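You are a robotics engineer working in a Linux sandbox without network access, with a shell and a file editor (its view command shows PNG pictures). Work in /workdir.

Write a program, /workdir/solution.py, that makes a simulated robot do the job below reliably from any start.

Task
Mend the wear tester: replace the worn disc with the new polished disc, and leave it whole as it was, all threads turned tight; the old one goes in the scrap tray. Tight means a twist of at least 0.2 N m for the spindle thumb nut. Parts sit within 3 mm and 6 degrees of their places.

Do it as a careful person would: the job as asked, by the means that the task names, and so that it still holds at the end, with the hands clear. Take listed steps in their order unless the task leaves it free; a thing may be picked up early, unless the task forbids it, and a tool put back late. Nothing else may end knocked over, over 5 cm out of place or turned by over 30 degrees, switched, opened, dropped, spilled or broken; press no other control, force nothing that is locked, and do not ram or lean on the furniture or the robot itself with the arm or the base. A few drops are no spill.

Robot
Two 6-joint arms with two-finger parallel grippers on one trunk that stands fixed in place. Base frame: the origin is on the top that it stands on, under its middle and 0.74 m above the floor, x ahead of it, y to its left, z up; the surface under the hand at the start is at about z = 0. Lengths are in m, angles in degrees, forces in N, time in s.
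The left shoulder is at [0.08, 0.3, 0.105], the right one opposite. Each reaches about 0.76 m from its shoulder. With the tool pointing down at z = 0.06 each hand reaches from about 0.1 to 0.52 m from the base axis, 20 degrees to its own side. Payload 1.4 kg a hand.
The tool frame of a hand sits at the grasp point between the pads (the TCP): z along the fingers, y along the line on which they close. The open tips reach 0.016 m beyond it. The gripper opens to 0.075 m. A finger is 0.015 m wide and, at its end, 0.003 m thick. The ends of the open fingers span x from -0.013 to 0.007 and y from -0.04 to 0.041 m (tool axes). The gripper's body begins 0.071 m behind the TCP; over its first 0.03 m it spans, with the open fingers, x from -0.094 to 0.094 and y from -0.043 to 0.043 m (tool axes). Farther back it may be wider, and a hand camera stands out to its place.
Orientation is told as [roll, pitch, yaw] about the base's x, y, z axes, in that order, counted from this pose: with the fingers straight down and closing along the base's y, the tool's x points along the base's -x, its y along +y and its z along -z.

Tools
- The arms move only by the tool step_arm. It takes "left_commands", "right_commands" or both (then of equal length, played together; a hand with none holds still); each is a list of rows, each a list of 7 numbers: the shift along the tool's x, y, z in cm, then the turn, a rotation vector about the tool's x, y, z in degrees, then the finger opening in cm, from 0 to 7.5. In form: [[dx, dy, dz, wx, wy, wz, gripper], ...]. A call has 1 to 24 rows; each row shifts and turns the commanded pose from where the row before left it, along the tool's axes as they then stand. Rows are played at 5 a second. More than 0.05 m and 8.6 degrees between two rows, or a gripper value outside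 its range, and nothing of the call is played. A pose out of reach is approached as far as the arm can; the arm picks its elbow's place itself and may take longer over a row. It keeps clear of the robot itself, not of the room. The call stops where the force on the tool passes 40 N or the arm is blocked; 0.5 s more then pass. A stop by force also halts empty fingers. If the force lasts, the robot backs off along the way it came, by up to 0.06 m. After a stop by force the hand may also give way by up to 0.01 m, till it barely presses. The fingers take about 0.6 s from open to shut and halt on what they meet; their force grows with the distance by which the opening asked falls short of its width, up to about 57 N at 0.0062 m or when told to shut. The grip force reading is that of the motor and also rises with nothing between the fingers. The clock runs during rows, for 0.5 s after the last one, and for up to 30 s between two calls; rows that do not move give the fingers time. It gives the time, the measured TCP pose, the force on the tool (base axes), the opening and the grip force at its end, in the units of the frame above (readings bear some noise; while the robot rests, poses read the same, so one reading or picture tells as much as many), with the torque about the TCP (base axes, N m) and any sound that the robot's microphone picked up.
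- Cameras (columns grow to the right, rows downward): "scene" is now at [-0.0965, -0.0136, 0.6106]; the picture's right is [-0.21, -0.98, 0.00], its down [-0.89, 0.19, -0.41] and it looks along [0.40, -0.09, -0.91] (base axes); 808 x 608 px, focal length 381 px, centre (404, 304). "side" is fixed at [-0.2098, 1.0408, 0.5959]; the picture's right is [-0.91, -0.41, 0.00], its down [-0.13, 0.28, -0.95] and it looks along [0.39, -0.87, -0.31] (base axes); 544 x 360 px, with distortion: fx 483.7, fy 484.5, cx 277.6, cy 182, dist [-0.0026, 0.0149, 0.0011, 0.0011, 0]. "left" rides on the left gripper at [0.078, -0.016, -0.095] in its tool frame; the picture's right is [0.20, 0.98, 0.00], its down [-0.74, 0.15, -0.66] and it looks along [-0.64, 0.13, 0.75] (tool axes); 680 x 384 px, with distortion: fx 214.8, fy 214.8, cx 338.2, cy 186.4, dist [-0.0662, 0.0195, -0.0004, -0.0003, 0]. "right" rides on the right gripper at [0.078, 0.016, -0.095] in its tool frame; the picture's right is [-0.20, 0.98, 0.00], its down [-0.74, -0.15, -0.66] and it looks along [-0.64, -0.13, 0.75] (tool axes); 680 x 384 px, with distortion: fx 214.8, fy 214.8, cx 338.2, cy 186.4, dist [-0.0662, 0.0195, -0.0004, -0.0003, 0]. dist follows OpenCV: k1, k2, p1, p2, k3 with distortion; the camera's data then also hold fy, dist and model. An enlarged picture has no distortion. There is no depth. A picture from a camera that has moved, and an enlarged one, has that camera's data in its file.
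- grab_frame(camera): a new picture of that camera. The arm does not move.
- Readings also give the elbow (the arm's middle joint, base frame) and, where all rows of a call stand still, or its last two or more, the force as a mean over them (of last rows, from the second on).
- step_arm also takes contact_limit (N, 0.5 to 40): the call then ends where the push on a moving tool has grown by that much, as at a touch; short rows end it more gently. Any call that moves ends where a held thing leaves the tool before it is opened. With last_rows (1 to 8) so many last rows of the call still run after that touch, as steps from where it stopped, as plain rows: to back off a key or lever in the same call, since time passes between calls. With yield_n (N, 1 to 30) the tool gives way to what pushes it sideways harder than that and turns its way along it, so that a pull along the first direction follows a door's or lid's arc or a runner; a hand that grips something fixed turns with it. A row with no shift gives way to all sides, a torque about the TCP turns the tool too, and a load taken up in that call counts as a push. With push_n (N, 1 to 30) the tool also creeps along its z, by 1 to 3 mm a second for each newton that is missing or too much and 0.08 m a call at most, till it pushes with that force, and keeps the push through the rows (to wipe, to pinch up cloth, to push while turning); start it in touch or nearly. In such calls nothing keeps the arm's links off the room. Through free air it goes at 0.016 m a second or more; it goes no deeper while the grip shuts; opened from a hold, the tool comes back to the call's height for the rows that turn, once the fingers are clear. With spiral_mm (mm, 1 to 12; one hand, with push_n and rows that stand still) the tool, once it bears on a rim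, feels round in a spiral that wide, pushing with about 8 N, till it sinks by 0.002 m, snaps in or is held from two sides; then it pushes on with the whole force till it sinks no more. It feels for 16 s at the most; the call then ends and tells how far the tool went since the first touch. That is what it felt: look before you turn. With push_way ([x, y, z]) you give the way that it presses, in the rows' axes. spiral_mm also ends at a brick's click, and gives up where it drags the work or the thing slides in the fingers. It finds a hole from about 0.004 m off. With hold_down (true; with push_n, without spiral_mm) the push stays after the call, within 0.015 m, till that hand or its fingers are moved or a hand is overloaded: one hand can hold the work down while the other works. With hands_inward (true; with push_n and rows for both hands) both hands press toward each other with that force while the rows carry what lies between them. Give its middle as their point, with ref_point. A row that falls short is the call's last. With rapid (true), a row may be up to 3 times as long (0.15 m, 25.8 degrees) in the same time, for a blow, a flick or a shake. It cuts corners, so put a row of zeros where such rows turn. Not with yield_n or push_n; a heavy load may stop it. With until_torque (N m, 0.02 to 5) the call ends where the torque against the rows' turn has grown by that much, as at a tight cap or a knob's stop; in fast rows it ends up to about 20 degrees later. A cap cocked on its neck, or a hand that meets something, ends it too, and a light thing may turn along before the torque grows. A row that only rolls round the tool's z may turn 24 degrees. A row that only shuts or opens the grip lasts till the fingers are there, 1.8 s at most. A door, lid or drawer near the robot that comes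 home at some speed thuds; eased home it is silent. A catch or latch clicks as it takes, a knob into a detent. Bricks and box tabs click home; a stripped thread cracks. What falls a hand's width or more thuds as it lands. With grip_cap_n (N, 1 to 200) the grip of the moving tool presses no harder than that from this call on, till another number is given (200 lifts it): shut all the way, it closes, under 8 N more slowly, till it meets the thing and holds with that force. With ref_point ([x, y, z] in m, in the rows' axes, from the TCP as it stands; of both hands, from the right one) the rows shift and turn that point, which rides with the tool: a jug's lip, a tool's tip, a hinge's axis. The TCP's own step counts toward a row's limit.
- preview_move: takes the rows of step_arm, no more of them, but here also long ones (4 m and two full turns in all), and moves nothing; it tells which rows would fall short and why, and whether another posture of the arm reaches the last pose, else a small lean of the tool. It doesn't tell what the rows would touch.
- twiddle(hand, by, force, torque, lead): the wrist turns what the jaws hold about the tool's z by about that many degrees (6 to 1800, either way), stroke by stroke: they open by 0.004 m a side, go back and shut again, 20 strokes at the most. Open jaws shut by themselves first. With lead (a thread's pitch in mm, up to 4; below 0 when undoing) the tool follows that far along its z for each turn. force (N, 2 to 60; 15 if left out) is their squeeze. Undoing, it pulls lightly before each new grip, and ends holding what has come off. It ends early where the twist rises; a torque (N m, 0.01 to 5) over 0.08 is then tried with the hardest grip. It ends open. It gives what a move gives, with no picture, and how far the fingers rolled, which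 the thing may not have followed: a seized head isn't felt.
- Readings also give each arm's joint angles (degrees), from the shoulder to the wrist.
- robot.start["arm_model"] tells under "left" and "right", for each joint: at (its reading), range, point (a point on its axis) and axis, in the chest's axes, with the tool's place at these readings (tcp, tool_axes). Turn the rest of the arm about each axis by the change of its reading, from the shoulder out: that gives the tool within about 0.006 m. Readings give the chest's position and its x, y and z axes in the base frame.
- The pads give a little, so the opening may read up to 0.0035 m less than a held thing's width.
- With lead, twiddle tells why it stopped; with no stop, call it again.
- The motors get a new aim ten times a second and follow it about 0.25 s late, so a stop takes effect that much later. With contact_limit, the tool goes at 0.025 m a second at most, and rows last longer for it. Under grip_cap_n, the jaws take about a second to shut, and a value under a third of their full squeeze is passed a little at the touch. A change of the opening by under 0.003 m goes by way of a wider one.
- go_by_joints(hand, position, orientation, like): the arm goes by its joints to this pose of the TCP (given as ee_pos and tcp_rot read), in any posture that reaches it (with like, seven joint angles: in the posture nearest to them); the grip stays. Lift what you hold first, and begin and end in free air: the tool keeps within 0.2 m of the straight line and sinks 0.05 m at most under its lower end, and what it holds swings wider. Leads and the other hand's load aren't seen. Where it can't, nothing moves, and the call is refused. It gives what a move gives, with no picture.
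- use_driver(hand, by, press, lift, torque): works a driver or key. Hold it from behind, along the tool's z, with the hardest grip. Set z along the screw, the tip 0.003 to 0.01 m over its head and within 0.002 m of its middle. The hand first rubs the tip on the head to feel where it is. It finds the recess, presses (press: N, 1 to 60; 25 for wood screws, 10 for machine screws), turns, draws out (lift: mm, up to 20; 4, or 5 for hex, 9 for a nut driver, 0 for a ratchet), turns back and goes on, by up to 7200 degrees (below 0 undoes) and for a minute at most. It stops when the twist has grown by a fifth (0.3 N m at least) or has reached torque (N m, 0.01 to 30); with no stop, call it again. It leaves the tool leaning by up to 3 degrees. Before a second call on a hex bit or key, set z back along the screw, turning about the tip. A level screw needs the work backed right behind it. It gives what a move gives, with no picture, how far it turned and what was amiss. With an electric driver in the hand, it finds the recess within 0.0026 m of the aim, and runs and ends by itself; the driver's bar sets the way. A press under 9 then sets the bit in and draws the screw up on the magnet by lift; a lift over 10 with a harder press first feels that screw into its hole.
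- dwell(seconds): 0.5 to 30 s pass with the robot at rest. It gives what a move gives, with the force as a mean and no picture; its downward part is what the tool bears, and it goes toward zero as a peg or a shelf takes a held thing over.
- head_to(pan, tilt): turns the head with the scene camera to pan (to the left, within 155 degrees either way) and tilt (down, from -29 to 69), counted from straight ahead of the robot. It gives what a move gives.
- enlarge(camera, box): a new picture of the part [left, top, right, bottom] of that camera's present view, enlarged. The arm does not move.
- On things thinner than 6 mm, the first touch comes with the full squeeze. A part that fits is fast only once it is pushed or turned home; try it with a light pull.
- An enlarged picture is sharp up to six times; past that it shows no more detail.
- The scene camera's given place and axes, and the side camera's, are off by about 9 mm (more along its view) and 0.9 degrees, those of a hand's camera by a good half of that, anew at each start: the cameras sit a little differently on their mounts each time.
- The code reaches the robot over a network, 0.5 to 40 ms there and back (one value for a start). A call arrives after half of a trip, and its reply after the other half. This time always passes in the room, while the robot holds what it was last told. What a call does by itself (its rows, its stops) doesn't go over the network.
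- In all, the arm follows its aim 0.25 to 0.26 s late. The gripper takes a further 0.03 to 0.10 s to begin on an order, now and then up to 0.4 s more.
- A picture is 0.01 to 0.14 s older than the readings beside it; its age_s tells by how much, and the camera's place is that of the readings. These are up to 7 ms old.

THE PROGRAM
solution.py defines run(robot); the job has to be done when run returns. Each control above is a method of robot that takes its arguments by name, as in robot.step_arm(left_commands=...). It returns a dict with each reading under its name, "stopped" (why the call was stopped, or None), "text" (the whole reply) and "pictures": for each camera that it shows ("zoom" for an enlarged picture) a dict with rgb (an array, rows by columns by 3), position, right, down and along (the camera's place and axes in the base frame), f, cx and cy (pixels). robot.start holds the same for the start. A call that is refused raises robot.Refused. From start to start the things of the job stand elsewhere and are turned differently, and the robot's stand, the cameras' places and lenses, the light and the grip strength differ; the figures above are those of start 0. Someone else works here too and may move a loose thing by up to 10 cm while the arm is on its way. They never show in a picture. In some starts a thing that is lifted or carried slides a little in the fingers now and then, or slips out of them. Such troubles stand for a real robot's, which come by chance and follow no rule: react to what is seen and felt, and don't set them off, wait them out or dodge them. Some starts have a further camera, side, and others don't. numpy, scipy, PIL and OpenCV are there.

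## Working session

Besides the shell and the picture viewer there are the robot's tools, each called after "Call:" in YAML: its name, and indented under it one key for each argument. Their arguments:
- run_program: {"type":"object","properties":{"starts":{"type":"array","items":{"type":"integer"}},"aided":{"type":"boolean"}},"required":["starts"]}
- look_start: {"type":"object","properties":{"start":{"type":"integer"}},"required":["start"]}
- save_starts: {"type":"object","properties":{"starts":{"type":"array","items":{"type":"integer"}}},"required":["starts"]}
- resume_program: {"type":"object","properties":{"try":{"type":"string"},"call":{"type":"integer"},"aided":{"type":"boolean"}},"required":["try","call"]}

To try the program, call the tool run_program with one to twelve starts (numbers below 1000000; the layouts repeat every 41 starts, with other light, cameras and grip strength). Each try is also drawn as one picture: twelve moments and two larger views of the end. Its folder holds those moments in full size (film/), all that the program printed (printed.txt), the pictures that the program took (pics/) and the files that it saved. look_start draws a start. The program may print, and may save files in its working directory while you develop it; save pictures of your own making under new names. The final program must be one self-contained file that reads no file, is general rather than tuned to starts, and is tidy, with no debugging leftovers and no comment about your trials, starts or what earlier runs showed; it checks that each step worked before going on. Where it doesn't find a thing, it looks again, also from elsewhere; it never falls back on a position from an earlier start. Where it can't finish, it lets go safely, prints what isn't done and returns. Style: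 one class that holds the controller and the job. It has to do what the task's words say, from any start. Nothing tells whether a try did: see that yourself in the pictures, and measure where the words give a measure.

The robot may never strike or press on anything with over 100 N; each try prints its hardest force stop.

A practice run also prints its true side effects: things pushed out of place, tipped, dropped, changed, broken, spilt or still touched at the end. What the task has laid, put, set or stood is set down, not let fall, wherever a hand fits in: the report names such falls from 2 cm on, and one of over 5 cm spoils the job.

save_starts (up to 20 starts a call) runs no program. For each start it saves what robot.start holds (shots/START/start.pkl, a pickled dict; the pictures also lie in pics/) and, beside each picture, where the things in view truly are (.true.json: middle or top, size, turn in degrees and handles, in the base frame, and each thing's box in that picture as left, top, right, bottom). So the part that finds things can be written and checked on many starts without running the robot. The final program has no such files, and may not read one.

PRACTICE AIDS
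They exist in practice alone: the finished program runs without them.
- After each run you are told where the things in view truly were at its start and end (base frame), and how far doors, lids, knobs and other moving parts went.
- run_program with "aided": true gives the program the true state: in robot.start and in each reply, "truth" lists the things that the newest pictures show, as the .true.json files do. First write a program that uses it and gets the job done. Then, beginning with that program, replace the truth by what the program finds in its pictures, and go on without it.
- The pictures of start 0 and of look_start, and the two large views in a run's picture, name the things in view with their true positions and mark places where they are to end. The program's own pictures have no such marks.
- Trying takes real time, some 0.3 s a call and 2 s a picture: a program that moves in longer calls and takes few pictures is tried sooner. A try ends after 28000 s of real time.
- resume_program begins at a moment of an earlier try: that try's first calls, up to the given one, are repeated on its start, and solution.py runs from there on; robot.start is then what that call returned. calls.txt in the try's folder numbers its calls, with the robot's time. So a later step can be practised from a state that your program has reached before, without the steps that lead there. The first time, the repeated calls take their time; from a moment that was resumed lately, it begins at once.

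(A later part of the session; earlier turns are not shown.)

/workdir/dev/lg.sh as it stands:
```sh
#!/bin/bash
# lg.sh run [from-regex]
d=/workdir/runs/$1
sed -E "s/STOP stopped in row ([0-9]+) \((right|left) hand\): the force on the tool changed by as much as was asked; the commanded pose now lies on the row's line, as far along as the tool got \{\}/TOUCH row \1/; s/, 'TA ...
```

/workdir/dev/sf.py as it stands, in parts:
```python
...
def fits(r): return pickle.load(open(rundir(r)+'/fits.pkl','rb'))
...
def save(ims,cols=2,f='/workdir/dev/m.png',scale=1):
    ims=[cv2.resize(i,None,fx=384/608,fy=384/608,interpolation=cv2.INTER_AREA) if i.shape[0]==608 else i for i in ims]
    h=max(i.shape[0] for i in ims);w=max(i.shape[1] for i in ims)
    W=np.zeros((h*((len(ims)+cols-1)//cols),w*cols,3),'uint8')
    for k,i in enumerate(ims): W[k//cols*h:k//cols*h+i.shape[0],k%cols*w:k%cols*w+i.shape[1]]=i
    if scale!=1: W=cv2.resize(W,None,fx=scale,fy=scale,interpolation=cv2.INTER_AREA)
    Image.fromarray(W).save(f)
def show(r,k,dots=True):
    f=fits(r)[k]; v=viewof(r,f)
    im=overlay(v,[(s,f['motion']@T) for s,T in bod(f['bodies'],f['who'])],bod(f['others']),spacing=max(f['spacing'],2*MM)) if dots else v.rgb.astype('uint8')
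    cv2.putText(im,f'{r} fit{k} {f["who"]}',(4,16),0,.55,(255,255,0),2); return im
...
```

```bash
cd /workdir/dev; W=260 ./lg.sh 025_start111 'nut -> table' | grep -v 'fingers [0-9]' | grep -B6 -A14 '^!! #' | head -110
```

```text
  #62 fit30 look_at ['worn disc'] d[0.3 -2.6 -0.2|-0.3 -0.4 0.1] share 0.85 n 509 ev 194
  #64 fit31 look_at ['worn disc'] d[1.4 -1.8 -0.3|-0.3 -0.1 -0.1] share 0.77 n 601 ev 219
  #66 fit32 look_at ['worn disc'] d[0.7 5.3 -4.2|-0.3 -0.3 5.4] share 0.86 n 577 ev 234
  #69 fit33 look_at ['worn disc'] d[-3.8 5.6 3.2|0.9 0.6 0.2] share 0.82 n 542 ev 202
  #70 back miss[-2.5 7.7 0.0|0.0 -0.0 5.5]
  #72 step_arm {'rapid': True} STOP None {'right hand out of reach, approached as far as the arm can': 'row 15 (row 15: joint 6 at its end (1 is at the shoulder); short by 0.003 m and 15.0 degrees)'} F[-0.5, -0.2, 3.9] M[0.6, -0.33, -0.1] gap 0.0256
!! #72 the right wrist was stopped
!! back off #72
== nut -> table #74 t=106.0
  plan merit 10.5 right [ 26 297  94   0   0  13] w 27 down 0->0 cpu 0.0
  #75 step_arm {} STOP None {'right hand out of reach, approached as far as the arm can': 'row 1 (row 1: joint 6 at its end (1 is at the shoulder); short by 0.008 m and 2.0 degrees)'} F[0.0, -1.2, -2.2] M[0.06, -0.02, 0.03] gap 0.0557
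!! #75 the right arm was stopped on its way
!! back off #75
  #77 step_arm {} STOP None {'right hand out of reach, approached as far as the arm can': 'row 6 (row 6: joint 4, 6 at its end (1 is at the shoulder); short by 0.007 m and 0.0 degrees)'} F[-1.4, -1.3, -2.0] M[0.03, -0.01, -0.03] gap 0.0747
== nut -> table #77 t=110.0
  plan merit 10.5 right [ 26 297  94   0   0  13] w 27 down 0->0 cpu 0.0
  #78 travel right [ 26 297 130   0   0  13] cpu 0.1
  #79 fit34 look_at ['worn disc'] d[-1.0 -5.1 1.8|-0.3 -0.2 -0.3] share 0.90 n 550 ev 217
  #80 descend z 111.0 calls 1 miss[-1.0 -1.1 0.3|0.1 -0.3 0.2] trim[-0.0 -0.7 -3.5|0.2 0.6 -0.5] F[1.0, 1.4, 1.6]
  #83 fit35 look_at ['worn disc'] d[0.8 4.5 -1.7|0.5 0.2 0.2] share 0.82 n 545 ev 201
  #85 fit36 look_at ['worn disc'] d[-1.4 -0.5 1.6|-0.1 0.1 0.0] share 0.89 n 579 ev 235
  #87 fit37 look_at ['worn disc'] d[0.1 -2.0 0.2|-0.5 -0.3 0.2] share 0.88 n 473 ev 195
  #89 fit38 look_at ['worn disc'] d[0.5 -1.6 -0.3|-0.5 0.0 -0.1] share 0.77 n 546 ev 198
  #91 fit39 look_at ['worn disc'] d[3.2 -0.7 -3.3|0.3 -0.2 -0.2] share 0.83 n 585 ev 245
  #94 fit40 look_at ['worn disc'] d[-2.8 4.3 2.0|0.9 0.4 0.0] share 0.87 n 600 ev 216
  #95 back miss[0.6 0.8 -0.2|0.1 0.1 0.3]
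--
  #181 travel right [-40 200 210 -20   0   0] cpu 0.0
  #183 fit56 calibrate [] d[-0.3 -5.4 1.0|0.3 -0.3 0.1] share 0.91 n 162 ev 69
  #184 travel left [-60 200 210 -20   0   0] cpu 0.1
  #185 fit57 look_at ['worn disc'] d[6.2 9.4 -4.7|0.6 0.4 6.3] share 0.90 n 567 ev 236
  #186 travel left [-61 533 122 -28  10  18] cpu 0.0
  #187 fit58 look_at ['worn disc'] d[15.5 12.4 2.0|0.8 -3.3 3.1] share 0.45 n 236 ev 56
!! #187 the tester is not where it was
!! back off #187
== worn disc -> tray #189 t=291.6
  #190 fit59 fit_at ['worn disc'] d[23.7 4.4 0.3|0.1 -0.1 5.0] share 0.82 n 498 ev 222
  #190 fit60 fit_at ['worn disc'] d[-23.7 -5.9 1.0|-0.3 -0.0 4.8] share 0.49 n 327 ev 56
  #190 fit61 fit_at ['worn disc'] d[0.3 -5.4 -0.6|-0.0 -0.0 -0.3] share 0.09 n 57 ev -83
  #190 fit62 fit_at ['worn disc'] d[-0.0 -5.5 0.2|0.0 -0.0 -0.5] share 0.05 n 30 ev -109
  #190 fit63 fit_at ['worn disc'] d[11.1 28.8 18.5|0.1 -0.2 -6.2] share 0.25 n 172 ev -63
  #190 fit64 fit_at ['worn disc'] d[7.1 -34.6 22.9|0.4 0.5 -1.8] share 0.30 n 223 ev -53
  #190 fit65 fit_at ['worn disc'] d[-19.1 8.6 6.3|-0.1 -0.1 -18.1] share 0.16 n 89 ev -49
  #190 fit66 fit_at ['worn disc'] d[2.4 19.8 11.1|-0.0 -0.1 2.5] share 0.17 n 74 ev -31
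  #191 fit67 fit_at ['worn disc'] d[-0.8 0.3 0.8|0.2 0.2 0.0] share 0.73 n 444 ev 185
  #191 found tester table mid [ 0.322 -0.163  0.022] tilt 0 yaw 5 | truth None tilt None yaw None
  plan merit 7.6 left [-60 526  74 -23  -6 -13] w 58 down 0->0 cpu 1.2
  #192 travel left [-60 526 123 -25  -6 -13] cpu 0.0
  #193 fit68 look_at ['worn disc'] d[25.1 6.4 4.1|1.1 -2.1 -2.6] share 0.43 n 270 ev 52
!! #193 the tester is not where it was
!! back off #193
== worn disc -> tray #195 t=304.8
  #196 fit69 fit_at ['worn disc'] d[15.7 8.6 0.4|0.3 -0.2 5.1] share 0.87 n 500 ev 241
  #196 fit70 fit_at ['worn disc'] d[-52.2 1.3 -32.2|1.0 -0.7 4.6] share 0.50 n 314 ev 66
  #197 fit71 fit_at ['worn disc'] d[-0.8 0.2 0.6|-0.0 0.4 -0.1] share 0.83 n 474 ev 216
  #197 found tester table mid [ 0.322 -0.163  0.022] tilt 0 yaw 5 | truth None tilt None yaw None
  plan merit 7.6 left [-60 526  74 -23  -6 -13] w 58 down 0->0 cpu 1.3
  #198 travel left [-60 526 123 -25  -6 -13] cpu 0.0
  #199 fit72 look_at ['worn disc'] d[26.8 3.4 2.2|1.2 -2.4 -2.3] share 0.44 n 277 ev 54
!! #199 the tester is not where it was
!! back off #199
== worn disc -> tray #201 t=313.4
  #202 fit73 fit_at ['worn disc'] d[11.8 8.6 0.2|0.3 -0.2 5.1] share 0.88 n 508 ev 246
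  #202 fit74 fit_at ['worn disc'] d[4.4 -17.0 -5.2|0.2 0.0 0.6] share 0.49 n 328 ev 63
  #202 fit75 fit_at ['worn disc'] d[-4.0 -40.2 -15.8|0.3 0.1 5.1] share 0.35 n 253 ev 3
  #202 fit76 fit_at ['worn disc'] d[4.7 45.9 -27.6|0.3 -0.5 5.6] share 0.32 n 257 ev -18
  #203 fit77 fit_at ['worn disc'] d[-0.9 0.2 0.8|-0.0 0.3 -0.1] share 0.84 n 481 ev 221
  #203 found tester table mid [ 0.322 -0.163  0.022] tilt 0 yaw 5 | truth None tilt None yaw None
  plan merit 7.6 left [-60 526  74 -23  -6 -13] w 58 down 0->0 cpu 1.3
  #204 travel left [-60 526 123 -25  -6 -13] cpu 0.0
  #205 fit78 look_at ['worn disc'] d[23.4 8.4 5.6|1.0 -1.9 -2.8] share 0.44 n 279 ev 54
!! #205 the tester is not where it was
!! back off #205
== worn disc -> tray #207 t=323.7
  #208 fit79 fit_at ['worn disc'] d[15.9 8.5 0.1|0.3 -0.2 5.1] share 0.87 n 500 ev 240
  #208 fit80 fit_at ['worn disc'] d[-0.5 -16.8 -6.4|0.1 0.0 0.5] share 0.49 n 328 ev 64
  #209 fit81 fit_at ['worn disc'] d[-1.0 0.3 1.0|-0.0 0.3 -0.1] share 0.83 n 474 ev 217
  #209 found tester table mid [ 0.322 -0.163  0.022] tilt 0 yaw 5 | truth None tilt None yaw None
  plan merit 7.6 left [-60 526  74 -23  -6 -13] w 58 down 0->0 cpu 1.2
  #210 travel left [-60 526 123 -25  -6 -13] cpu 0.0
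  #211 fit82 look_at ['worn disc'] d[21.2 7.7 10.4|1.7 0.0 -1.6] share 0.28 n 147 ev -30
!! #211 the tester is not where it was
!! back off #211
== worn disc -> tray #213 t=331.9
  #214 fit83 fit_at ['worn disc'] d[19.6 8.5 0.4|0.3 -0.1 5.1] share 0.87 n 495 ev 235
  #214 fit84 fit_at ['worn disc'] d[-3.6 -17.1 -5.0|0.0 0.1 0.1] share 0.48 n 314 ev 59
  #215 fit85 fit_at ['worn disc'] d[-0.7 0.3 0.7|0.0 0.3 -0.0] share 0.81 n 463 ev 208
  #215 found tester table mid [ 0.322 -0.163  0.022] tilt 0 yaw 5 | truth None tilt None yaw None
  plan merit 7.6 left [-60 526  74 -23  -6 -13] w 58 down 0->0 cpu 1.3
  #216 travel left [-60 526 123 -25  -6 -13] cpu 0.0
  #217 fit86 look_at ['worn disc'] d[24.1 6.3 3.8|1.0 -2.1 -2.7] share 0.39 n 235 ev 36
!! #217 the tester is not where it was
!! back off #217
== worn disc -> tray #219 t=340.4
  #220 fit87 fit_at ['worn disc'] d[19.6 8.5 0.4|0.3 -0.2 5.0] share 0.87 n 497 ev 237
  #220 fit88 fit_at ['worn disc'] d[-20.2 -10.4 2.0|0.5 0.1 5.1] share 0.46 n 288 ev 42
  #221 fit89 fit_at ['worn disc'] d[-0.7 0.3 0.6|0.0 0.3 -0.0] share 0.83 n 470 ev 211
  #221 found tester table mid [ 0.322 -0.163  0.022] tilt 0 yaw 5 | truth None tilt None yaw None
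  plan merit 7.6 left [-60 526  74 -23  -6 -13] w 58 down 0->0 cpu 1.3
  #222 travel left [-60 526 123 -25  -6 -13] cpu 0.0
  #223 fit90 look_at ['worn disc'] d[23.9 7.2 4.7|0.9 -2.0 -2.7] share 0.39 n 236 ev 33
!! #223 the tester is not where it was
!! back off #223
== worn disc -> tray #225 t=349.0
  #226 fit91 fit_at ['worn disc'] d[15.8 8.5 0.2|0.3 -0.2 5.1] share 0.87 n 495 ev 237
  #226 fit92 fit_at ['worn disc'] d[-52.6 1.3 -33.1|1.0 -0.7 4.8] share 0.51 n 314 ev 71
  #227 fit93 fit_at ['worn disc'] d[-0.9 0.3 0.8|-0.0 0.3 -0.1] share 0.83 n 473 ev 213
  #227 found tester table mid [ 0.322 -0.163  0.022] tilt 0 yaw 5 | truth None tilt None yaw None
  plan merit 7.6 left [-60 526  74 -23  -6 -13] w 58 down 0->0 cpu 1.3
  #228 travel left [-60 526 123 -25  -6 -13] cpu 0.0
```

```bash
cd /workdir/dev; grep calibrate ../runs/025_start1*/log.txt | cut -c1-150; W=200 ./lg.sh 025_start111 'nut -> table' | head -14; python3 - <<'E'
import sys; sys.path.insert(0,'/workdir/dev')
from sf import *
os.path.exists('m.png') and os.remove('m.png')
save([show('025_start111',k) for k in (30,31,32,68)]+[show('025_start102',k) for k in (14,59,60,61,63)],3,scale=.75)
E
```

```text
../runs/025_start100/log.txt:  #15 fit17 calibrate [] d[2.5 -0.6 -8.1|-0.3 0.3 -0.3] share 0.88 n 157 merit 0.65 ev 92
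../runs/025_start100/log.txt:  #169 fit50 calibrate [] d[-2.3 0.7 0.9|-0.2 0.1 0.4] share 0.89 n 158 merit 0.53 ev 69
../runs/025_start101/log.txt:  #12 fit18 calibrate [] d[-3.5 -1.3 13.3|-0.4 0.3 0.0] share 0.86 n 153 merit 0.61 ev 86
../runs/025_start101/log.txt:  #170 fit51 calibrate [] d[-3.6 2.7 3.7|0.3 0.3 0.2] share 0.88 n 157 merit 0.63 ev 90
../runs/025_start102/log.txt:  #9 fit13 calibrate [] d[1.6 -8.1 7.9|0.5 0.7 -0.4] share 0.54 n 97 merit 0.34 ev 32
../runs/025_start103/log.txt:  #12 fit16 calibrate [] d[-1.4 -1.2 10.0|0.0 0.2 -0.3] share 0.85 n 152 merit 0.58 ev 79
../runs/025_start103/log.txt:  #171 fit49 calibrate [] d[-3.7 1.5 -2.5|0.2 0.1 0.3] share 0.87 n 154 merit 0.59 ev 80
../runs/025_start104/log.txt:  #12 fit19 calibrate [] d[5.4 -2.1 -6.0|0.3 0.2 -0.3] share 0.86 n 153 merit 0.58 ev 79
../runs/025_start104/log.txt:  #169 fit52 calibrate [] d[2.9 3.1 0.8|0.6 0.2 -0.1] share 0.88 n 156 merit 0.60 ev 84
../runs/025_start105/log.txt:  #9 fit13 calibrate [] d[-6.4 -7.6 4.1|-0.2 0.4 -0.1] share 0.90 n 160 merit 0.63 ev 90
../runs/025_start105/log.txt:  #167 fit46 calibrate [] d[2.3 1.7 0.1|0.4 -0.2 -0.1] share 0.88 n 156 merit 0.61 ev 85
../runs/025_start106/log.txt:  #9 fit15 calibrate [] d[1.1 -2.1 0.2|-0.3 -0.1 -0.0] share 0.81 n 144 merit 0.54 ev 72
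../runs/025_start106/log.txt:  #167 fit48 calibrate [] d[2.1 5.7 -0.6|-0.3 0.1 0.4] share 0.87 n 155 merit 0.60 ev 83
../runs/025_start107/log.txt:  #9 fit11 calibrate [] d[-7.4 4.8 3.9|0.2 0.0 -0.2] share 0.92 n 164 merit 0.65 ev 93
../runs/025_start107/log.txt:  #165 fit44 calibrate [] d[3.1 4.4 0.2|0.1 0.5 0.3] share 0.81 n 144 merit 0.51 ev 64
../runs/025_start108/log.txt:  #9 fit11 calibrate [] d[2.3 -4.0 -4.0|-0.1 -0.3 -0.1] share 0.86 n 153 merit 0.57 ev 78
../runs/025_start108/log.txt:  #166 fit44 calibrate [] d[3.1 -0.5 0.1|0.4 0.0 -0.1] share 0.89 n 158 merit 0.61 ev 86
../runs/025_start109/log.txt:  #12 fit20 calibrate [] d[-4.9 -0.9 5.7|-0.6 0.4 0.0] share 0.87 n 155 merit 0.59 ev 81
../runs/025_start109/log.txt:  #172 fit55 calibrate [] d[-7.6 0.6 -4.0|0.1 -0.1 0.2] share 0.89 n 158 merit 0.64 ev 91
../runs/025_start110/log.txt:  #14 fit24 calibrate [] d[4.6 -5.8 -9.1|-0.1 0.3 -0.4] share 0.81 n 143 merit 0.52 ev 68
../runs/025_start110/log.txt:  #166 fit57 calibrate [] d[-3.3 -1.4 5.6|0.1 0.2 0.2] share 0.90 n 161 merit 0.57 ev 78
../runs/025_start111/log.txt:  #12 fit17 calibrate [] d[3.1 -2.6 -4.4|-0.1 0.2 -0.1] share 0.82 n 146 merit 0.57 ev 78
../runs/025_start111/log.txt:  #183 fit56 calibrate [] d[-0.3 -5.4 1.0|0.3 -0.3 0.1] share 0.91 n 162 merit 0.53 ev 69
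== nut -> table #52 t=74.4
  plan merit 10.6 right [ 26 297  94   0   0   3] w 27 down 0->0 cpu 0.0
  #53 travel right [ 26 297 130   0   0   3] cpu 0.0
  #54 fit27 look_at ['worn disc'] d[1.1 -2.5 1.4|-0.3 0.1 -0.1] share 0.89 n 524 ev 224
  #55 descend z 111.0 calls 1 miss[0.3 0.2 -3.5|-0.3 0.3 -0.3] trim[2.5 0.5 -0.2|0.3 -0.2 0.3] F[-0.2, 0.8, 0.5]
  #56 fingers 56 gap 55.8 force 0.0 F[0.2, 0.7, 0.2]
  #58 fit28 look_at ['worn disc'] d[0.1 4.2 -1.8|0.4 0.2 0.3] share 0.83 n 551 ev 203
  #60 fit29 look_at ['worn disc'] d[-1.3 0.0 1.9|-0.0 0.1 -0.0] share 0.88 n 571 ev 240
  #62 fit30 look_at ['worn disc'] d[0.3 -2.6 -0.2|-0.3 -0.4 0.1] share 0.85 n 509 ev 194
  #64 fit31 look_at ['worn disc'] d[1.4 -1.8 -0.3|-0.3 -0.1 -0.1] share 0.77 n 601 ev 219
  #66 fit32 look_at ['worn disc'] d[0.7 5.3 -4.2|-0.3 -0.3 5.4] share 0.86 n 577 ev 234
  #67 fingers 56 gap 54.5 force 0.1 F[4.0, 10.6, 8.9]
  #69 fit33 look_at ['worn disc'] d[-3.8 5.6 3.2|0.9 0.6 0.2] share 0.82 n 542 ev 202
  #70 back miss[-2.5 7.7 0.0|0.0 -0.0 5.5]
```

View /workdir/dev/m.png

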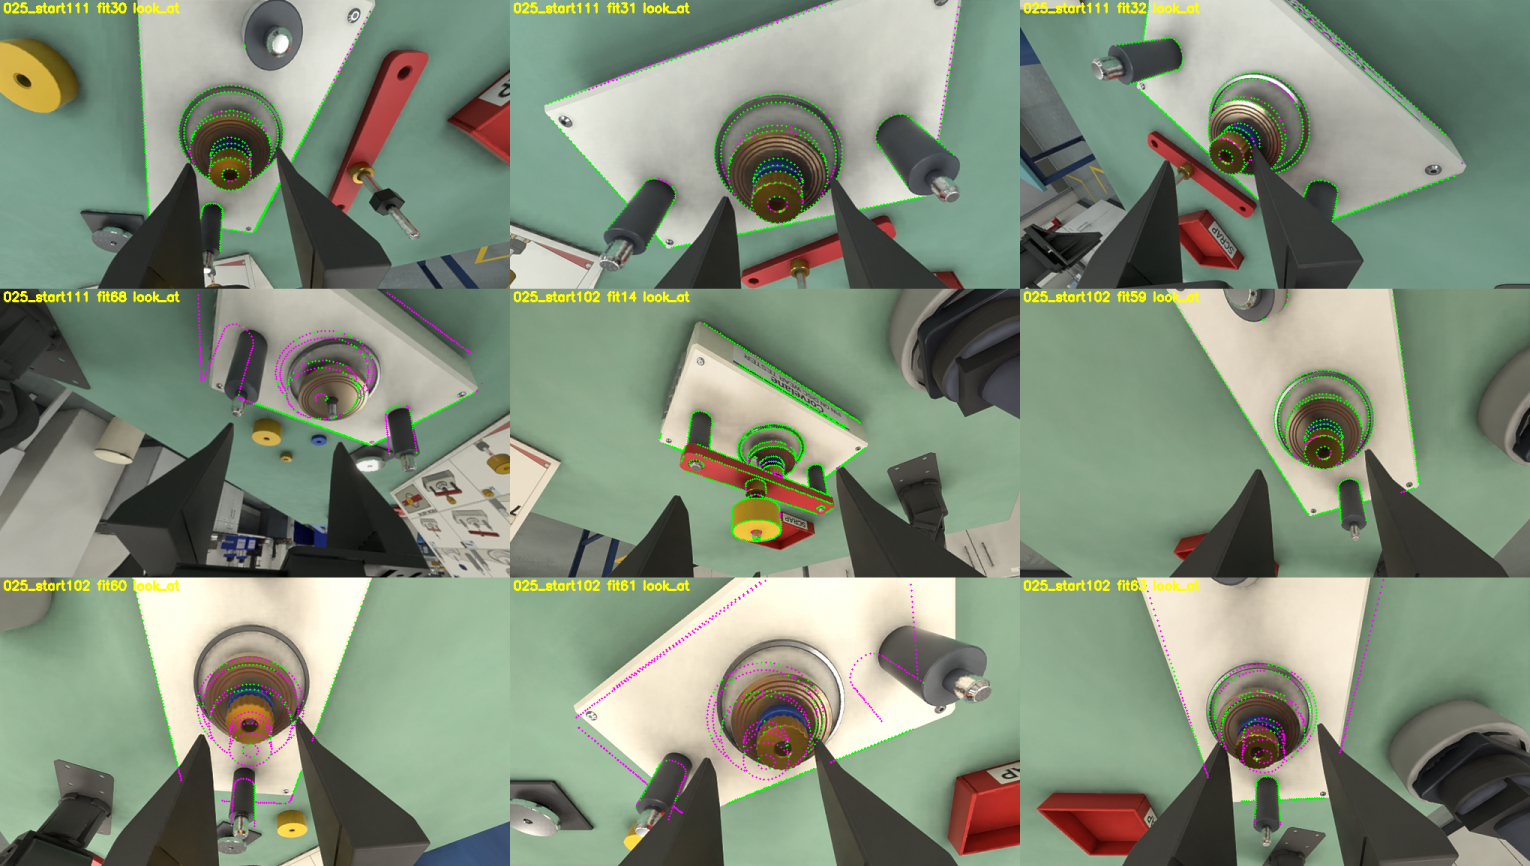

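```bash
cd /workdir/dev; python3 - <<'E'
import sys; sys.path.insert(0,'/workdir/dev')
from sf import *
os.path.exists('m.png') and os.remove('m.png')
F=fits('025_start110'); ks=[k for k,f in enumerate(F) if f['who']=='identify' and f['bodies'][0][0]=='pin']; 
k0=max(ks[:30],key=lambda k:F[k]['count'])
F2=fits('025_start100'); kn=[k for k,f in enumerate(F2) if f['who']=='identify' and f['bodies'][0][0]=='nut']
save([show('025_start102',13),show('025_start110',k0),show('025_start110',k0-(k0-ks[0])-1),show('025_start100',kn[0]),show('025_start100',kn[1]),show('025_start100',kn[1],False)],3,scale=.75)
E
W=200 ./lg.sh 025_start110 'bridge -> tester' | grep -v 'fingers [0-9]' | sed -n 1,50p; W=200 ./lg.sh 025_start110 'new disc -> tester' | grep -v 'fingers [0-9]' | sed -n 1,22p
```

```text
== bridge -> tester #387 t=604.6
  plan merit 9.8 right [ 60 255  18 -10   0   0] w 28 down 0->0 cpu 0.0
  #388 travel right [ 60 255 143 -10   0   0] cpu 0.0
  #389 fit145 look_at ['pin'] d[0.0 -0.1 0.9|-0.1 -0.1 0.1] share 0.76 n 130 ev 32
  #390 descend z 40.5 calls 1 miss[1.0 -0.6 -1.4|-0.3 0.3 -0.0] trim[-0.9 -3.5 2.9|0.3 0.0 0.2] F[-0.4, 0.1, 1.6]
  #391 fit146 look_at ['pin'] d[0.9 0.7 -0.9|0.3 0.2 -0.2] share 0.83 n 155 ev 37
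  #392 descend z 18.5 calls 1 miss[-0.2 -0.3 -0.1|-0.0 0.3 -0.2] trim[0.1 -4.2 1.5|-0.0 0.3 0.1] F[-0.4, 0.3, 1.1]
  #395 fit147 look_at_load ['bridge'] d[0.1 -0.4 0.4|-0.6 -0.9 0.3] share 0.75 n 193 ev 40
  #397 travel right [ 13 291 173  -6  -8 -57] cpu 0.1
  #398 fit148 look_at ['new disc'] d[-2.7 1.6 -1.2|-0.2 -0.4 0.1] share 0.90 n 156 ev 75
  #399 fit149 look_at_load ['bridge'] d[1.1 1.0 -2.4|-0.0 1.5 0.6] share 0.70 n 160 ev 43
  #400 descend z 137.5 calls 1 miss[-0.2 0.7 3.5|-0.1 -0.5 0.4] trim[-0.5 -2.7 3.0|0.6 0.1 -0.2] F[-3.4, -1.9, -4.1]
  #401 fit150 look_at ['new disc'] d[-1.1 0.2 -0.3|0.1 0.1 0.2] share 0.89 n 240 ev 104
  #402 descend z 128.5 calls 1 miss[-0.4 0.4 0.7|0.0 -0.2 0.2] trim[-0.8 -2.1 6.5|0.5 -0.5 0.2] F[2.5, 0.5, -0.8]
  #405 touch high 0.8 off[-0.1 1.4 1.0|0.7 -0.3 -0.2]
  #408 fit151 look_at ['new disc'] d[1.7 -0.6 -2.1|-0.4 -0.5 0.3] share 0.82 n 321 ev 140
  #409 fit152 identify ['bridge'] d[-0.2 -0.0 -0.0|0.8 -0.4 0.2] share 0.83 n 94 ev 40 tilt 1 z 93
!! #409 the bridge is not where it was
!! back off #409
== bridge -> tester #411 t=640.7
  #412 travel right [ 22 267 235 -20   0   0] cpu 0.0
  #413 fit153 look_at ['new disc'] d[2.0 -1.3 0.2|0.1 0.4 0.1] share 0.46 n 266 ev 30
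  #415 travel right [-45 200 210 -20   0   0] cpu 0.0
  #417 fit170 identify ['bridge'] d[4.1 -3.5 -3.8|-2.3 1.4 -0.8] share 0.82 n 207 ev 81 tilt 3 z 89
  #417 fit174 identify ['bridge'] d[4.1 -3.4 -3.8|-2.2 1.5 -0.8] share 0.81 n 197 ev 79 tilt 177 z 78
  #417 fit182 identify ['bridge'] d[4.1 -3.5 -3.7|-2.4 1.4 -0.8] share 0.75 n 186 ev 75 tilt 177 z 78
  identify 32 guesses cpu 5.4
  #417 examine bridge table mid [ 0.31  -0.201  0.096] tilt 180 yaw -44 | truth None tilt None yaw None
  #418 travel right [ 22 269 216 -15   0   0] cpu 0.0
  #419 fit186 look_at ['new disc'] d[1.5 -1.2 0.3|0.4 0.4 -0.0] share 0.72 n 346 ev 87
  #420 fit187 identify ['bridge'] d[-0.6 0.4 1.4|-1.9 1.9 0.2] share 0.79 n 178 ev 66 tilt 177 z 79
  #420 fit188 identify ['bridge'] d[-0.6 0.4 1.4|-1.9 1.9 0.2] share 0.79 n 178 ev 66 tilt 177 z 79
  #420 fit192 identify ['bridge'] d[-0.6 0.4 1.3|-1.9 1.9 0.2] share 0.77 n 174 ev 65 tilt 3 z 91
  identify 17 guesses cpu 2.7
  #420 examined mid [ 0.309 -0.201  0.098] tilt 180 yaw -44 |  truth None tilt None yaw None
  #420 found bridge table mid [ 0.309 -0.201  0.098] tilt 180 yaw -44 | truth None tilt None yaw None
  #421 travel right [ 19 275 157  -2   0   0] cpu 0.0
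  #422 fit204 look_at ['new disc'] d[-0.1 -0.5 2.4|0.0 0.3 -0.6] share 0.73 n 396 ev 132
  #423 fit205 look_at ['bridge'] d[-1.4 0.4 0.8|-2.9 -0.1 -0.1] share 0.78 n 189 ev 67
  #424 fit223 identify ['pin'] d[0.3 0.1 -0.1|-3.2 6.9 -16.3] share 0.53 n 16 ev 3 tilt 172 z 4
  #424 fit222 identify ['pin'] d[0.2 0.1 -0.1|-2.4 6.6 -18.8] share 0.39 n 14 ev 1 tilt 173 z 6
  #424 fit224 identify ['pin'] d[0.0 0.0 0.0|0.0 0.0 0.0] share 0.00 n 0 ev 0 tilt 180 z 1
  identify 30 guesses cpu 3.3
  #426 fit270 identify ['pin'] d[-16.9 -7.6 -0.8|-0.1 0.2 13.7] share 0.84 n 27 ev 8 tilt 81 z -1
  #426 fit273 identify ['pin'] d[12.5 5.6 0.5|0.1 -0.6 -4.4] share 0.62 n 36 ev 7 tilt 82 z 45
  #426 fit245 identify ['pin'] d[3.5 14.5 -0.1|2.5 -1.8 9.7] share 0.57 n 35 ev 6 tilt 78 z 41
  identify 60 guesses cpu 12.5
  #426 examine pin table mid [ 0.427 -0.234  0.059] tilt 81 yaw -147 | truth None tilt None yaw None
  #427 travel right [ 10 372 129  -7   0   0] cpu 0.0
  #428 fit296 look_at ['new disc'] d[-0.6 -0.3 -0.4|0.3 0.0 -0.6] share 0.93 n 41 ev 25
== new disc -> tester #198 t=318.6
  plan merit 9.3 right [  6 438  30 -10 -11 -49] w 58 down 0->0 cpu 0.6
  #200 travel right [  6 438  65 -10 -11 -49] cpu 1.5
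  #201 fit73 look_at ['new disc'] d[15.3 -7.7 7.4|5.5 1.5 -1.5] share 0.45 n 271 ev 42
!! #201 the stand is not where it was
!! back off #201
== new disc -> tester #203 t=333.0
  #204 fit74 fit_at ['new disc'] d[0.2 10.2 -1.2|0.0 0.0 -3.6] share 0.27 n 112 ev 1
  #204 fit75 fit_at ['new disc'] d[-21.1 -12.1 33.3|0.8 -0.1 0.8] share 0.46 n 206 ev 33
  #204 fit76 fit_at ['new disc'] d[0.8 -5.5 0.0|-0.0 -0.0 0.8] share 0.24 n 97 ev -4
  #204 fit77 fit_at ['new disc'] d[2.4 -17.2 1.9|-0.0 -0.0 0.5] share 0.30 n 111 ev 7
  #205 fit78 fit_at ['new disc'] d[-1.4 -1.9 5.5|0.7 0.8 0.2] share 0.39 n 176 ev 6
  #206 travel right [-45 200 210 -20   0   0] cpu 0.1
  #207 fit79 fit_at ['new disc'] d[0.2 10.8 -0.9|0.0 0.0 -3.6] share 0.27 n 113 ev 1
  #207 fit80 fit_at ['new disc'] d[38.1 -16.6 -94.7|1.5 0.3 8.5] share 0.43 n 192 ev 35
  #207 fit81 fit_at ['new disc'] d[0.7 -4.3 0.0|-0.0 -0.0 0.7] share 0.24 n 97 ev -4
  #207 fit82 fit_at ['new disc'] d[2.6 -17.1 1.5|-0.0 -0.0 0.5] share 0.31 n 112 ev 7
  #208 fit83 fit_at ['new disc'] d[-0.6 -7.8 1.0|-0.1 -0.3 -0.1] share 0.20 n 70 ev -15
  #209 fit84 fit_at ['new disc'] d[1.0 0.5 3.4|-0.0 0.0 0.7] share 0.91 n 196 ev 87
  #209 fit85 fit_at ['new disc'] d[0.7 3.8 -4.2|-0.0 -0.0 0.5] share 0.28 n 91 ev -14
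  #209 fit86 fit_at ['new disc'] d[2.7 0.3 -0.3|0.0 0.0 0.4] share 0.19 n 66 ev -25
  #209 fit87 fit_at ['new disc'] d[-1.3 -0.0 -0.0|0.0 0.0 0.5] share 0.17 n 64 ev -31
```

View /workdir/dev/m.png

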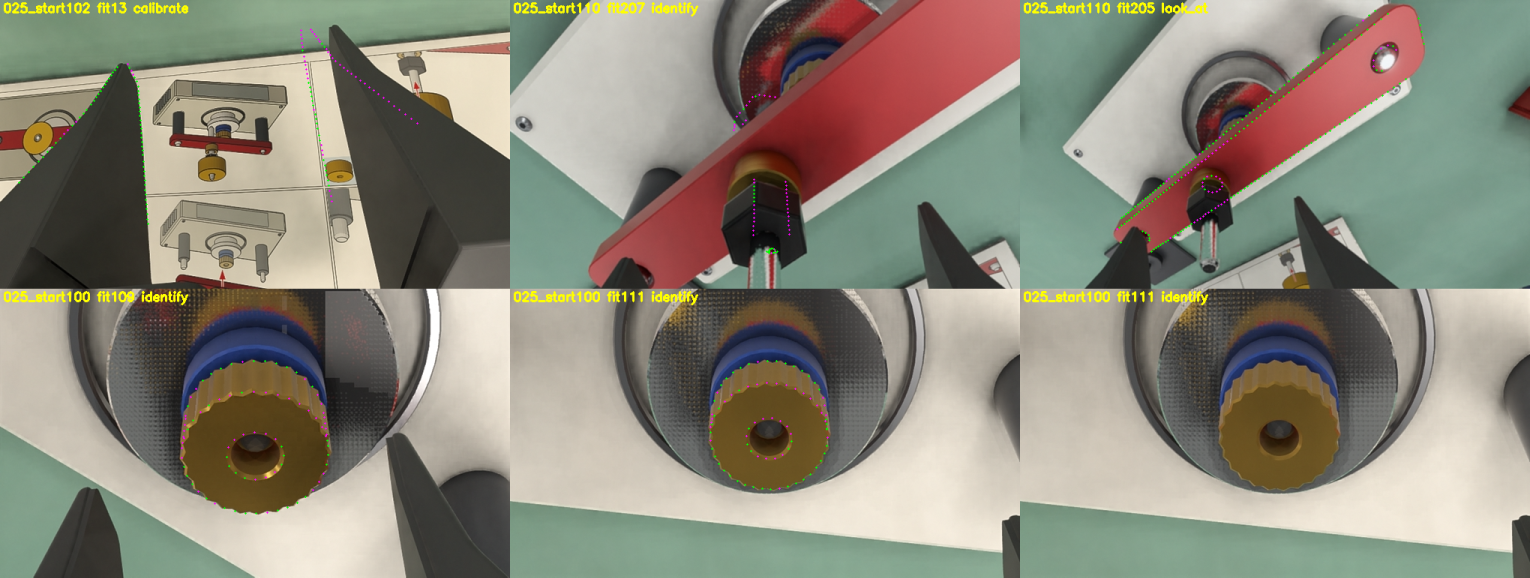

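```bash
cd /workdir/dev; W=210 ./lg.sh 025_start106 'nut -> tester' | grep -v 'fingers [0-9]' | sed -n 1,75p
```

```text
== nut -> tester #260 t=443.9
  plan merit 10.4 right [-60 355  20   0   0   0] w 27 down 0->0 cpu 0.1
  #262 travel right [-60 355  56   0   0   0] cpu 1.9
  #263 fit86 look_at ['nut'] d[-0.2 0.3 0.1|-0.3 -0.2 0.0] share 0.88 n 120 ev 29
  #264 descend z 37.0 calls 1 miss[0.3 -0.1 0.7|0.1 -0.0 0.1] trim[1.0 0.7 -5.1|0.4 0.1 -0.0] F[0.0, -0.5, 0.1]
  #265 fit87 look_at ['nut'] d[-0.5 -0.2 -0.8|0.1 0.1 -0.0] share 0.70 n 99 ev 7
  #268 descend z 20.5 calls 3 miss[-0.7 -0.2 -0.4|0.2 0.1 0.0] trim[2.0 1.4 -3.6|0.4 -0.0 0.1] F[0.1, 0.0, 1.6]
  #271 fit88 look_at_load ['nut'] d[-0.6 -0.0 1.5|-0.1 0.8 -0.0] share 0.57 n 70 ev 5
  #273 travel right [ 45 297 134   0   0   4] cpu 1.7
  #274 fit89 look_at ['new disc'] d[0.6 -0.5 0.5|-0.1 -0.1 -0.1] share 0.84 n 569 ev 228
  #275 fit90 look_at_load ['nut'] d[-0.3 0.2 -0.2|0.1 2.0 -0.0] share 0.63 n 76 ev 14
  #276 descend z 117.6 calls 1 miss[0.1 -2.4 0.3|0.7 -0.2 -0.2] trim[-2.5 3.2 1.2|-0.2 -0.1 0.5] F[2.2, 1.0, 0.1]
  #278 fit91 look_at ['new disc'] d[0.1 4.6 -2.5|0.4 0.2 -0.2] share 0.88 n 553 ev 225
  #280 fit92 look_at ['new disc'] d[0.8 -1.4 1.0|0.0 -0.0 -0.0] share 0.89 n 412 ev 189
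  #282 fit93 look_at ['new disc'] d[-0.7 -2.3 0.4|-0.4 -0.0 -0.2] share 0.86 n 546 ev 216
  #284 fit94 look_at ['new disc'] d[-0.8 -1.5 -0.5|-0.3 0.2 0.2] share 0.82 n 535 ev 241
  #286 fit95 look_at ['new disc'] d[-2.5 -0.6 -1.2|-0.0 0.1 0.2] share 0.87 n 431 ev 187
  #288 fit96 look_at ['new disc'] d[2.3 4.5 0.6|0.7 -0.0 0.2] share 0.86 n 488 ev 213
  #289 back miss[-3.3 -0.4 -0.4|6.0 -4.4 0.6]
  #290 descend z 107.1 calls 1 miss[0.1 -0.3 -1.1|-0.0 0.2 -0.1] trim[-1.2 2.3 0.3|0.4 -0.5 0.4] F[0.1, 0.3, 1.5]
  #296 fit97 look_at ['new disc'] d[-2.6 -3.5 -1.8|-0.7 -0.1 -0.2] share 0.90 n 428 ev 191
  #296 pull True 10.7
!! #296 the nut did not catch the thread
!! back off #296
== nut -> tester #297 t=504.8
  #298 travel right [ 45 297 134  -2   0   4] cpu 0.1
  #299 fit98 look_at ['new disc'] d[3.1 1.2 3.3|0.5 -0.1 -0.0] share 0.83 n 529 ev 216
  #300 fit99 look_at_load ['nut'] d[-0.0 0.0 -0.0|0.1 0.5 -0.0] share 0.60 n 72 ev 13
  #301 descend z 117.6 calls 1 miss[0.4 -0.5 2.2|0.4 -0.7 0.1] trim[-1.7 1.8 -2.1|-0.2 0.0 0.3] F[2.0, 0.5, 0.9]
  #303 fit100 look_at ['new disc'] d[0.3 3.7 -2.5|0.1 0.2 -0.2] share 0.86 n 540 ev 219
  #305 fit101 look_at ['new disc'] d[1.0 -1.8 2.0|0.0 -0.0 0.0] share 0.89 n 411 ev 181
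  #307 fit102 look_at ['new disc'] d[-0.3 -1.7 0.2|-0.3 -0.3 -0.2] share 0.84 n 536 ev 214
  #309 fit103 look_at ['new disc'] d[-1.2 -1.4 -0.7|-0.4 0.3 0.2] share 0.82 n 534 ev 242
  #311 fit104 look_at ['new disc'] d[-2.3 -0.6 -1.2|0.0 -0.0 0.3] share 0.87 n 427 ev 192
  #313 fit105 look_at ['new disc'] d[2.2 4.4 0.4|0.7 -0.0 0.1] share 0.88 n 543 ev 226
  #314 back miss[-0.4 0.2 0.3|16.6 -14.8 0.5]
  #315 descend z 107.1 calls 1 miss[-0.3 0.7 -0.0|0.1 0.1 0.1] trim[-0.2 2.7 0.7|0.5 -0.6 0.3] F[1.1, 0.2, 0.1]
  #321 fit106 look_at ['new disc'] d[-4.3 -3.2 -2.9|-0.8 0.3 -0.2] share 0.92 n 442 ev 207
  #321 pull True 14.9
!! #321 the nut did not catch the thread
!! back off #321
== nut -> tester #322 t=542.5
  #323 travel right [ 46 296 134  -3   0   4] cpu 0.1
  #324 fit107 look_at ['new disc'] d[4.6 0.5 4.5|0.6 -0.4 0.1] share 0.83 n 533 ev 221
  #325 fit108 look_at_load ['nut'] d[-0.1 0.0 0.1|0.1 0.0 -0.0] share 0.60 n 73 ev 14
  #326 descend z 117.7 calls 1 miss[0.7 -0.2 4.0|0.2 -0.6 -0.0] trim[-1.6 1.7 -3.3|-0.1 -0.1 0.6] F[1.5, 1.0, 0.6]
  #328 fit109 look_at ['new disc'] d[0.5 3.8 -1.9|0.1 0.1 -0.2] share 0.88 n 545 ev 224
  #330 fit110 look_at ['new disc'] d[0.9 -1.3 1.2|-0.0 0.0 -0.0] share 0.90 n 411 ev 184
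  #332 fit111 look_at ['new disc'] d[-0.1 -1.7 0.4|-0.2 -0.2 -0.2] share 0.84 n 536 ev 216
  #334 fit112 look_at ['new disc'] d[-1.2 -1.7 -0.6|-0.4 0.2 0.1] share 0.82 n 540 ev 241
  #336 fit113 look_at ['new disc'] d[-2.0 -0.2 -1.4|-0.1 0.0 0.2] share 0.88 n 434 ev 191
  #338 fit114 look_at ['new disc'] d[2.1 3.4 0.7|0.8 -0.1 0.3] share 0.88 n 492 ev 216
  #339 back miss[-3.5 -1.2 -0.1|11.1 -9.4 0.9]
  #340 descend z 107.2 calls 1 miss[0.5 0.2 -0.9|0.1 0.1 -0.1] trim[-1.1 2.2 0.2|0.5 -0.6 0.3] F[0.9, -0.7, 0.8]
  #346 fit115 look_at ['new disc'] d[-3.3 -3.3 -2.6|-0.6 0.1 -0.2] share 0.91 n 436 ev 208
  #346 pull True 12.1
!! #346 the nut did not catch the thread
!! back off #346
== nut -> tester #347 t=579.5
  #348 travel right [ 45 297 134  -3   0   5] cpu 0.1
  #349 fit116 look_at ['new disc'] d[3.3 1.0 3.9|0.5 -0.2 0.0] share 0.84 n 537 ev 226
  #350 fit117 look_at_load ['nut'] d[0.2 0.0 0.0|0.1 -0.2 -0.0] share 0.64 n 78 ev 14
  #351 descend z 117.7 calls 1 miss[-0.0 0.0 1.7|0.1 -0.3 -0.0] trim[-1.2 1.7 -2.4|0.0 -0.1 0.7] F[2.3, 1.0, 0.4]
  #353 fit118 look_at ['new disc'] d[0.5 3.1 -1.5|0.2 0.2 -0.1] share 0.87 n 551 ev 234
  #355 fit119 look_at ['new disc'] d[0.9 -1.0 1.3|0.0 0.0 -0.2] share 0.90 n 412 ev 181
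  #357 fit120 look_at ['new disc'] d[-0.2 -1.2 -0.1|-0.3 -0.3 -0.1] share 0.86 n 553 ev 214
  #359 fit121 look_at ['new disc'] d[-2.0 -2.0 -0.4|-0.4 0.2 0.2] share 0.82 n 539 ev 246
  #361 fit122 look_at ['new disc'] d[-1.6 -0.4 -1.3|0.2 0.1 0.2] share 0.87 n 433 ev 187
  #363 fit123 look_at ['new disc'] d[2.3 4.7 0.6|0.4 -0.1 -0.0] share 0.88 n 548 ev 232
  #364 back miss[0.9 0.6 -0.4|-1.4 2.2 -0.1]
  #366 descend z 107.2 calls 2 miss[-0.7 -0.1 0.5|0.2 -0.2 -0.1] trim[-0.5 1.5 -3.5|-0.3 -0.0 0.4] F[0.2, 0.7, 1.3]
  #372 pull False 0.2
  #375 fit124 look_at ['new disc'] d[0.5 -0.6 -0.3|-0.2 0.1 -0.1] share 0.86 n 540 ev 223
  #376 back miss[-0.6 -0.5 -1.6|-0.1 0.3 -0.0]
  #381 fit125 look_at ['new disc'] d[-0.6 -0.3 0.1|0.1 -0.1 0.2] share 0.85 n 533 ev 221
```

```bash
cd /workdir/dev; W=300 ./lg.sh 025_start107 'weight -> pin' | grep -v 'fingers [0-9]' | sed -n 1,62p;  W=170 ./lg.sh 025_start105 'bridge -> tester' | grep -v 'fingers [0-9]' | sed -n 14,36p
```

```text
== weight -> pin #391 t=583.9
  plan merit 10.5 right [-10 230  20 -20   0   0] w 48 down 0->0 cpu 0.3
  #392 travel right [-10 230  64 -20   0   0] cpu 0.0
  #393 fit149 look_at ['weight'] d[0.2 -0.0 -0.5|0.1 0.0 -0.0] share 0.86 n 185 ev 73
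  #394 descend z 42.4 calls 1 miss[-0.2 -0.6 -0.4|-0.1 0.1 0.2] trim[1.2 -0.6 -2.9|0.3 0.4 -0.1] F[-0.7, 1.0, 0.6]
  #395 fit150 look_at ['weight'] d[-0.1 0.4 0.1|-0.0 -0.0 -0.0] share 0.82 n 179 ev 51
  #397 descend z 20.4 calls 2 miss[-0.5 0.1 0.4|0.1 -0.0 0.0] trim[0.3 -2.8 -2.9|0.1 0.4 0.3] F[0.8, 0.4, 0.5]
  #400 fit151 look_at_load ['weight'] d[-0.7 0.0 1.3|0.1 -0.3 -0.0] share 0.84 n 166 ev 31
  #401 step_arm {} STOP stopped in row 12 (right hand): the held thing left the tool; the commanded pose is now the measured one {'heard': 'thud'} F[0.8, 1.3, 2.1] M[0.05, 0.01, -0.08] gap 0.0
!! #401 the weight slipped out of the fingers
!! back off #401
== weight -> pin #403 t=608.3
  #404 travel right [ 48 327 248 -21   0   0] cpu 0.0
  #405 fit152 look_at ['new disc'] d[-1.5 -0.6 0.3|-0.2 0.3 0.1] share 0.68 n 495 ev 160
  #406 fit153 identify ['weight'] d[0.1 -0.4 -0.3|0.1 0.0 -0.0] share 0.04 n 8 ev -39 tilt 2 z 133
  #406 fit154 identify ['weight'] d[0.6 -0.5 -0.1|0.0 -0.1 0.0] share 0.03 n 6 ev -40 tilt 2 z 166
  identify 2 guesses cpu 0.2
  #408 fit163 identify ['weight'] d[-0.4 4.0 2.0|0.0 0.0 -5.6] share 0.87 n 187 ev 58 tilt 90 z 2
  #408 fit156 identify ['weight'] d[2.3 6.6 -0.2|-8.8 -1.7 11.2] share 0.30 n 66 ev -10 tilt 26 z -0
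  #408 fit165 identify ['weight'] d[1.7 7.0 -0.3|1.3 3.4 9.6] share 0.32 n 70 ev -10 tilt 86 z -1
  identify 11 guesses cpu 1.9
  #408 examine weight table mid [ 0.286 -0.352  0.024] tilt 90 yaw 174 | truth None tilt None yaw None
  #409 travel right [-13 232  94   0   0   0] cpu 0.1
  #410 fit175 identify ['weight'] d[-5.4 -9.7 -0.9|0.3 -0.0 -5.5] share 0.84 n 173 ev 47 tilt 90 z -1
  #410 fit166 identify ['weight'] d[-5.2 -9.7 -1.0|0.3 -0.0 0.2] share 0.83 n 170 ev 46 tilt 90 z -1
  #410 fit168 identify ['weight'] d[-2.6 -3.2 -1.5|-5.2 2.2 6.4] share 0.25 n 55 ev -15 tilt 28 z 1
  identify 12 guesses cpu 1.9
  #410 examined mid [ 0.28  -0.362  0.024] tilt 90 yaw -5 |  truth None tilt None yaw None
  #410 found weight table mid [ 0.28  -0.362  0.024] tilt 90 yaw -5 | truth None tilt None yaw None
  plan merit 9.0 right [-17 228  29  -6  40 -76] w 48 down 10->0 cpu 0.2
  #411 travel right [-26 227  74   2  40 -63] cpu 0.0
  #412 fit178 look_at ['weight'] d[-8.1 1.3 -2.7|-1.2 0.1 1.0] share 0.94 n 207 ev 56
  #413 descend z 45.7 calls 1 miss[0.9 -2.1 1.3|0.3 -0.2 0.7] trim[1.9 1.3 -1.9|0.5 -0.1 -0.5] F[-0.2, 1.8, -0.4]
  #414 fit179 look_at ['weight'] d[-1.0 0.0 0.0|-0.0 0.2 -3.9] share 0.13 n 20 ev -20
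  #417 descend z 28.9 calls 3 miss[-1.1 -0.7 0.6|0.2 0.4 -0.1] trim[4.1 2.3 -1.2|0.4 0.2 0.2] F[-0.8, 1.6, -0.1]
!! #418 the weight is not where it was
!! back off #418
== weight -> pin #420 t=637.1
  #422 travel right [ 48 327 248 -21   0   0] cpu 0.1
  #423 fit180 look_at ['new disc'] d[0.7 0.3 -0.2|-0.0 -0.1 -0.1] share 0.69 n 504 ev 166
  #424 fit181 identify ['weight'] d[-1.9 0.8 -0.5|-0.2 0.2 0.0] share 0.07 n 16 ev -36 tilt 2 z 133
  #424 fit182 identify ['weight'] d[0.7 -0.6 -0.1|-0.0 -0.0 0.0] share 0.04 n 8 ev -39 tilt 2 z 166
  identify 2 guesses cpu 0.2
  #426 fit191 identify ['weight'] d[-0.4 4.1 2.1|0.0 0.0 -5.7] share 0.87 n 187 ev 58 tilt 90 z 2
  #426 fit190 identify ['weight'] d[-6.5 4.1 0.1|-0.4 0.1 17.3] share 0.33 n 72 ev -10 tilt 90 z 0
  #426 fit193 identify ['weight'] d[1.7 7.0 -0.3|1.3 3.4 9.6] share 0.32 n 69 ev -10 tilt 86 z -1
  identify 11 guesses cpu 1.7
  #426 examine weight table mid [ 0.286 -0.352  0.024] tilt 90 yaw 174 | truth None tilt None yaw None
  #427 step_arm {} STOP None {'right hand out of reach, approached as far as the arm can': 'row 11 (row 11: joint 4 at its end (1 is at the shoulder); short by 0.013 m and 8.0 degrees)'} F[4.1, 1.2, 5.0] M[-0.01, -0.01, 0.02] gap 0.0745
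  #427 found weight lost mid [ 0.272 -0.36   0.024] tilt 90 yaw 176 | truth None tilt None yaw None
!! #427 the right arm was stopped on its way
!! back off #427
== weight -> pin #429 t=658.6
  #430 travel right [ 48 327 248 -21   0   0] cpu 0.0
  #431 fit194 look_at ['new disc'] d[-0.1 -0.1 0.3|0.1 0.0 0.0] share 0.70 n 487 ev 163
  #432 fit195 identify ['weight'] d[-1.6 0.7 -0.3|-0.3 0.3 0.0] share 0.09 n 19 ev -35 tilt 2 z 133
  #432 fit196 identify ['weight'] d[0.5 -0.2 0.2|-0.1 -0.0 0.0] share 0.03 n 7 ev -39 tilt 2 z 166
  identify 2 guesses cpu 0.2
  #434 fit205 identify ['weight'] d[-0.4 4.1 2.2|0.0 0.0 -5.7] share 0.87 n 188 ev 58 tilt 90 z 2
  #434 fit204 identify ['weight'] d[-6.2 2.0 -0.8|-4.1 1.0 16.4] share 0.39 n 79 ev -4 tilt 94 z -2
  #434 fit200 identify ['weight'] d[1.1 -4.9 -1.3|1.2 -8.3 1.3] share 0.34 n 69 ev -9 tilt 33 z -3
  identify 11 guesses cpu 1.7
  #382 descend z 129.9 calls 2 miss[-0.2 -0.2 1.5|0.0 0.0 0.0] trim[0.9 -0.5 6.8|0.2 -1.5 0.5] F[-0.2, -1.2, -3.2]
  #385 touch high -0.2 off[1.1 -0.5 0.1|0.1 -0.3 0.1]
  #388 fit115 look_at ['new disc'] d[0.2 0.8 -2.1|-0.3 -0.2 -0.5] share 0.71 n 442 ev 166
  #389 fit116 identify ['bridge'] d[0.1 0.0 -0.0|0.2 -0.8 -0.1] share 0.54 n 101 ev 26 tilt 1 z 93
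!! #389 the bridge is not where it was
!! back off #389
== bridge -> tester #391 t=623.9
  #392 travel right [ 35 357 235 -23   0   0] cpu 0.0
  #393 fit117 look_at ['new disc'] d[2.0 -2.0 -0.3|1.0 0.1 -0.2] share 0.44 n 271 ev 14
  #395 fit166 identify ['bridge'] d[5.7 0.4 -7.8|-1.4 -0.8 -2.2] share 0.88 n 212 ev 93 tilt 2 z 84
  #395 fit150 identify ['bridge'] d[-10.8 -0.8 12.9|14.4 -0.6 11.0] share 0.91 n 193 ev 88 tilt 2 z 79
  #395 fit170 identify ['bridge'] d[5.6 1.6 -7.7|-3.3 -1.1 -3.8] share 0.89 n 198 ev 87 tilt 177 z 75
  identify 64 guesses cpu 10.4
  #395 examine bridge table mid [ 0.358 -0.096  0.092] tilt 0 yaw -82 | truth None tilt None yaw None
  #396 travel right [ 34 361 232 -23   0   0] cpu 0.0
  #397 fit182 look_at ['new disc'] d[1.4 -2.9 -0.5|0.0 0.1 -0.4] share 0.72 n 184 ev 54
  #398 fit183 identify ['bridge'] d[-4.9 1.1 5.9|-0.3 2.6 1.5] share 0.82 n 200 ev 83 tilt 3 z 92
  #398 fit184 identify ['bridge'] d[-4.9 1.1 5.9|-0.3 2.6 1.5] share 0.82 n 200 ev 83 tilt 3 z 92
  #398 fit188 identify ['bridge'] d[-4.9 1.1 6.0|-0.3 2.6 1.5] share 0.77 n 188 ev 79 tilt 177 z 80
  identify 17 guesses cpu 3.6
  #398 examined mid [ 0.354 -0.095  0.098] tilt 180 yaw -81 |  truth None tilt None yaw None
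  #398 found bridge table mid [ 0.354 -0.095  0.098] tilt 180 yaw -81 | truth None tilt None yaw None
  #399 travel right [ 33 352 157  -7   0   0] cpu 0.0
```

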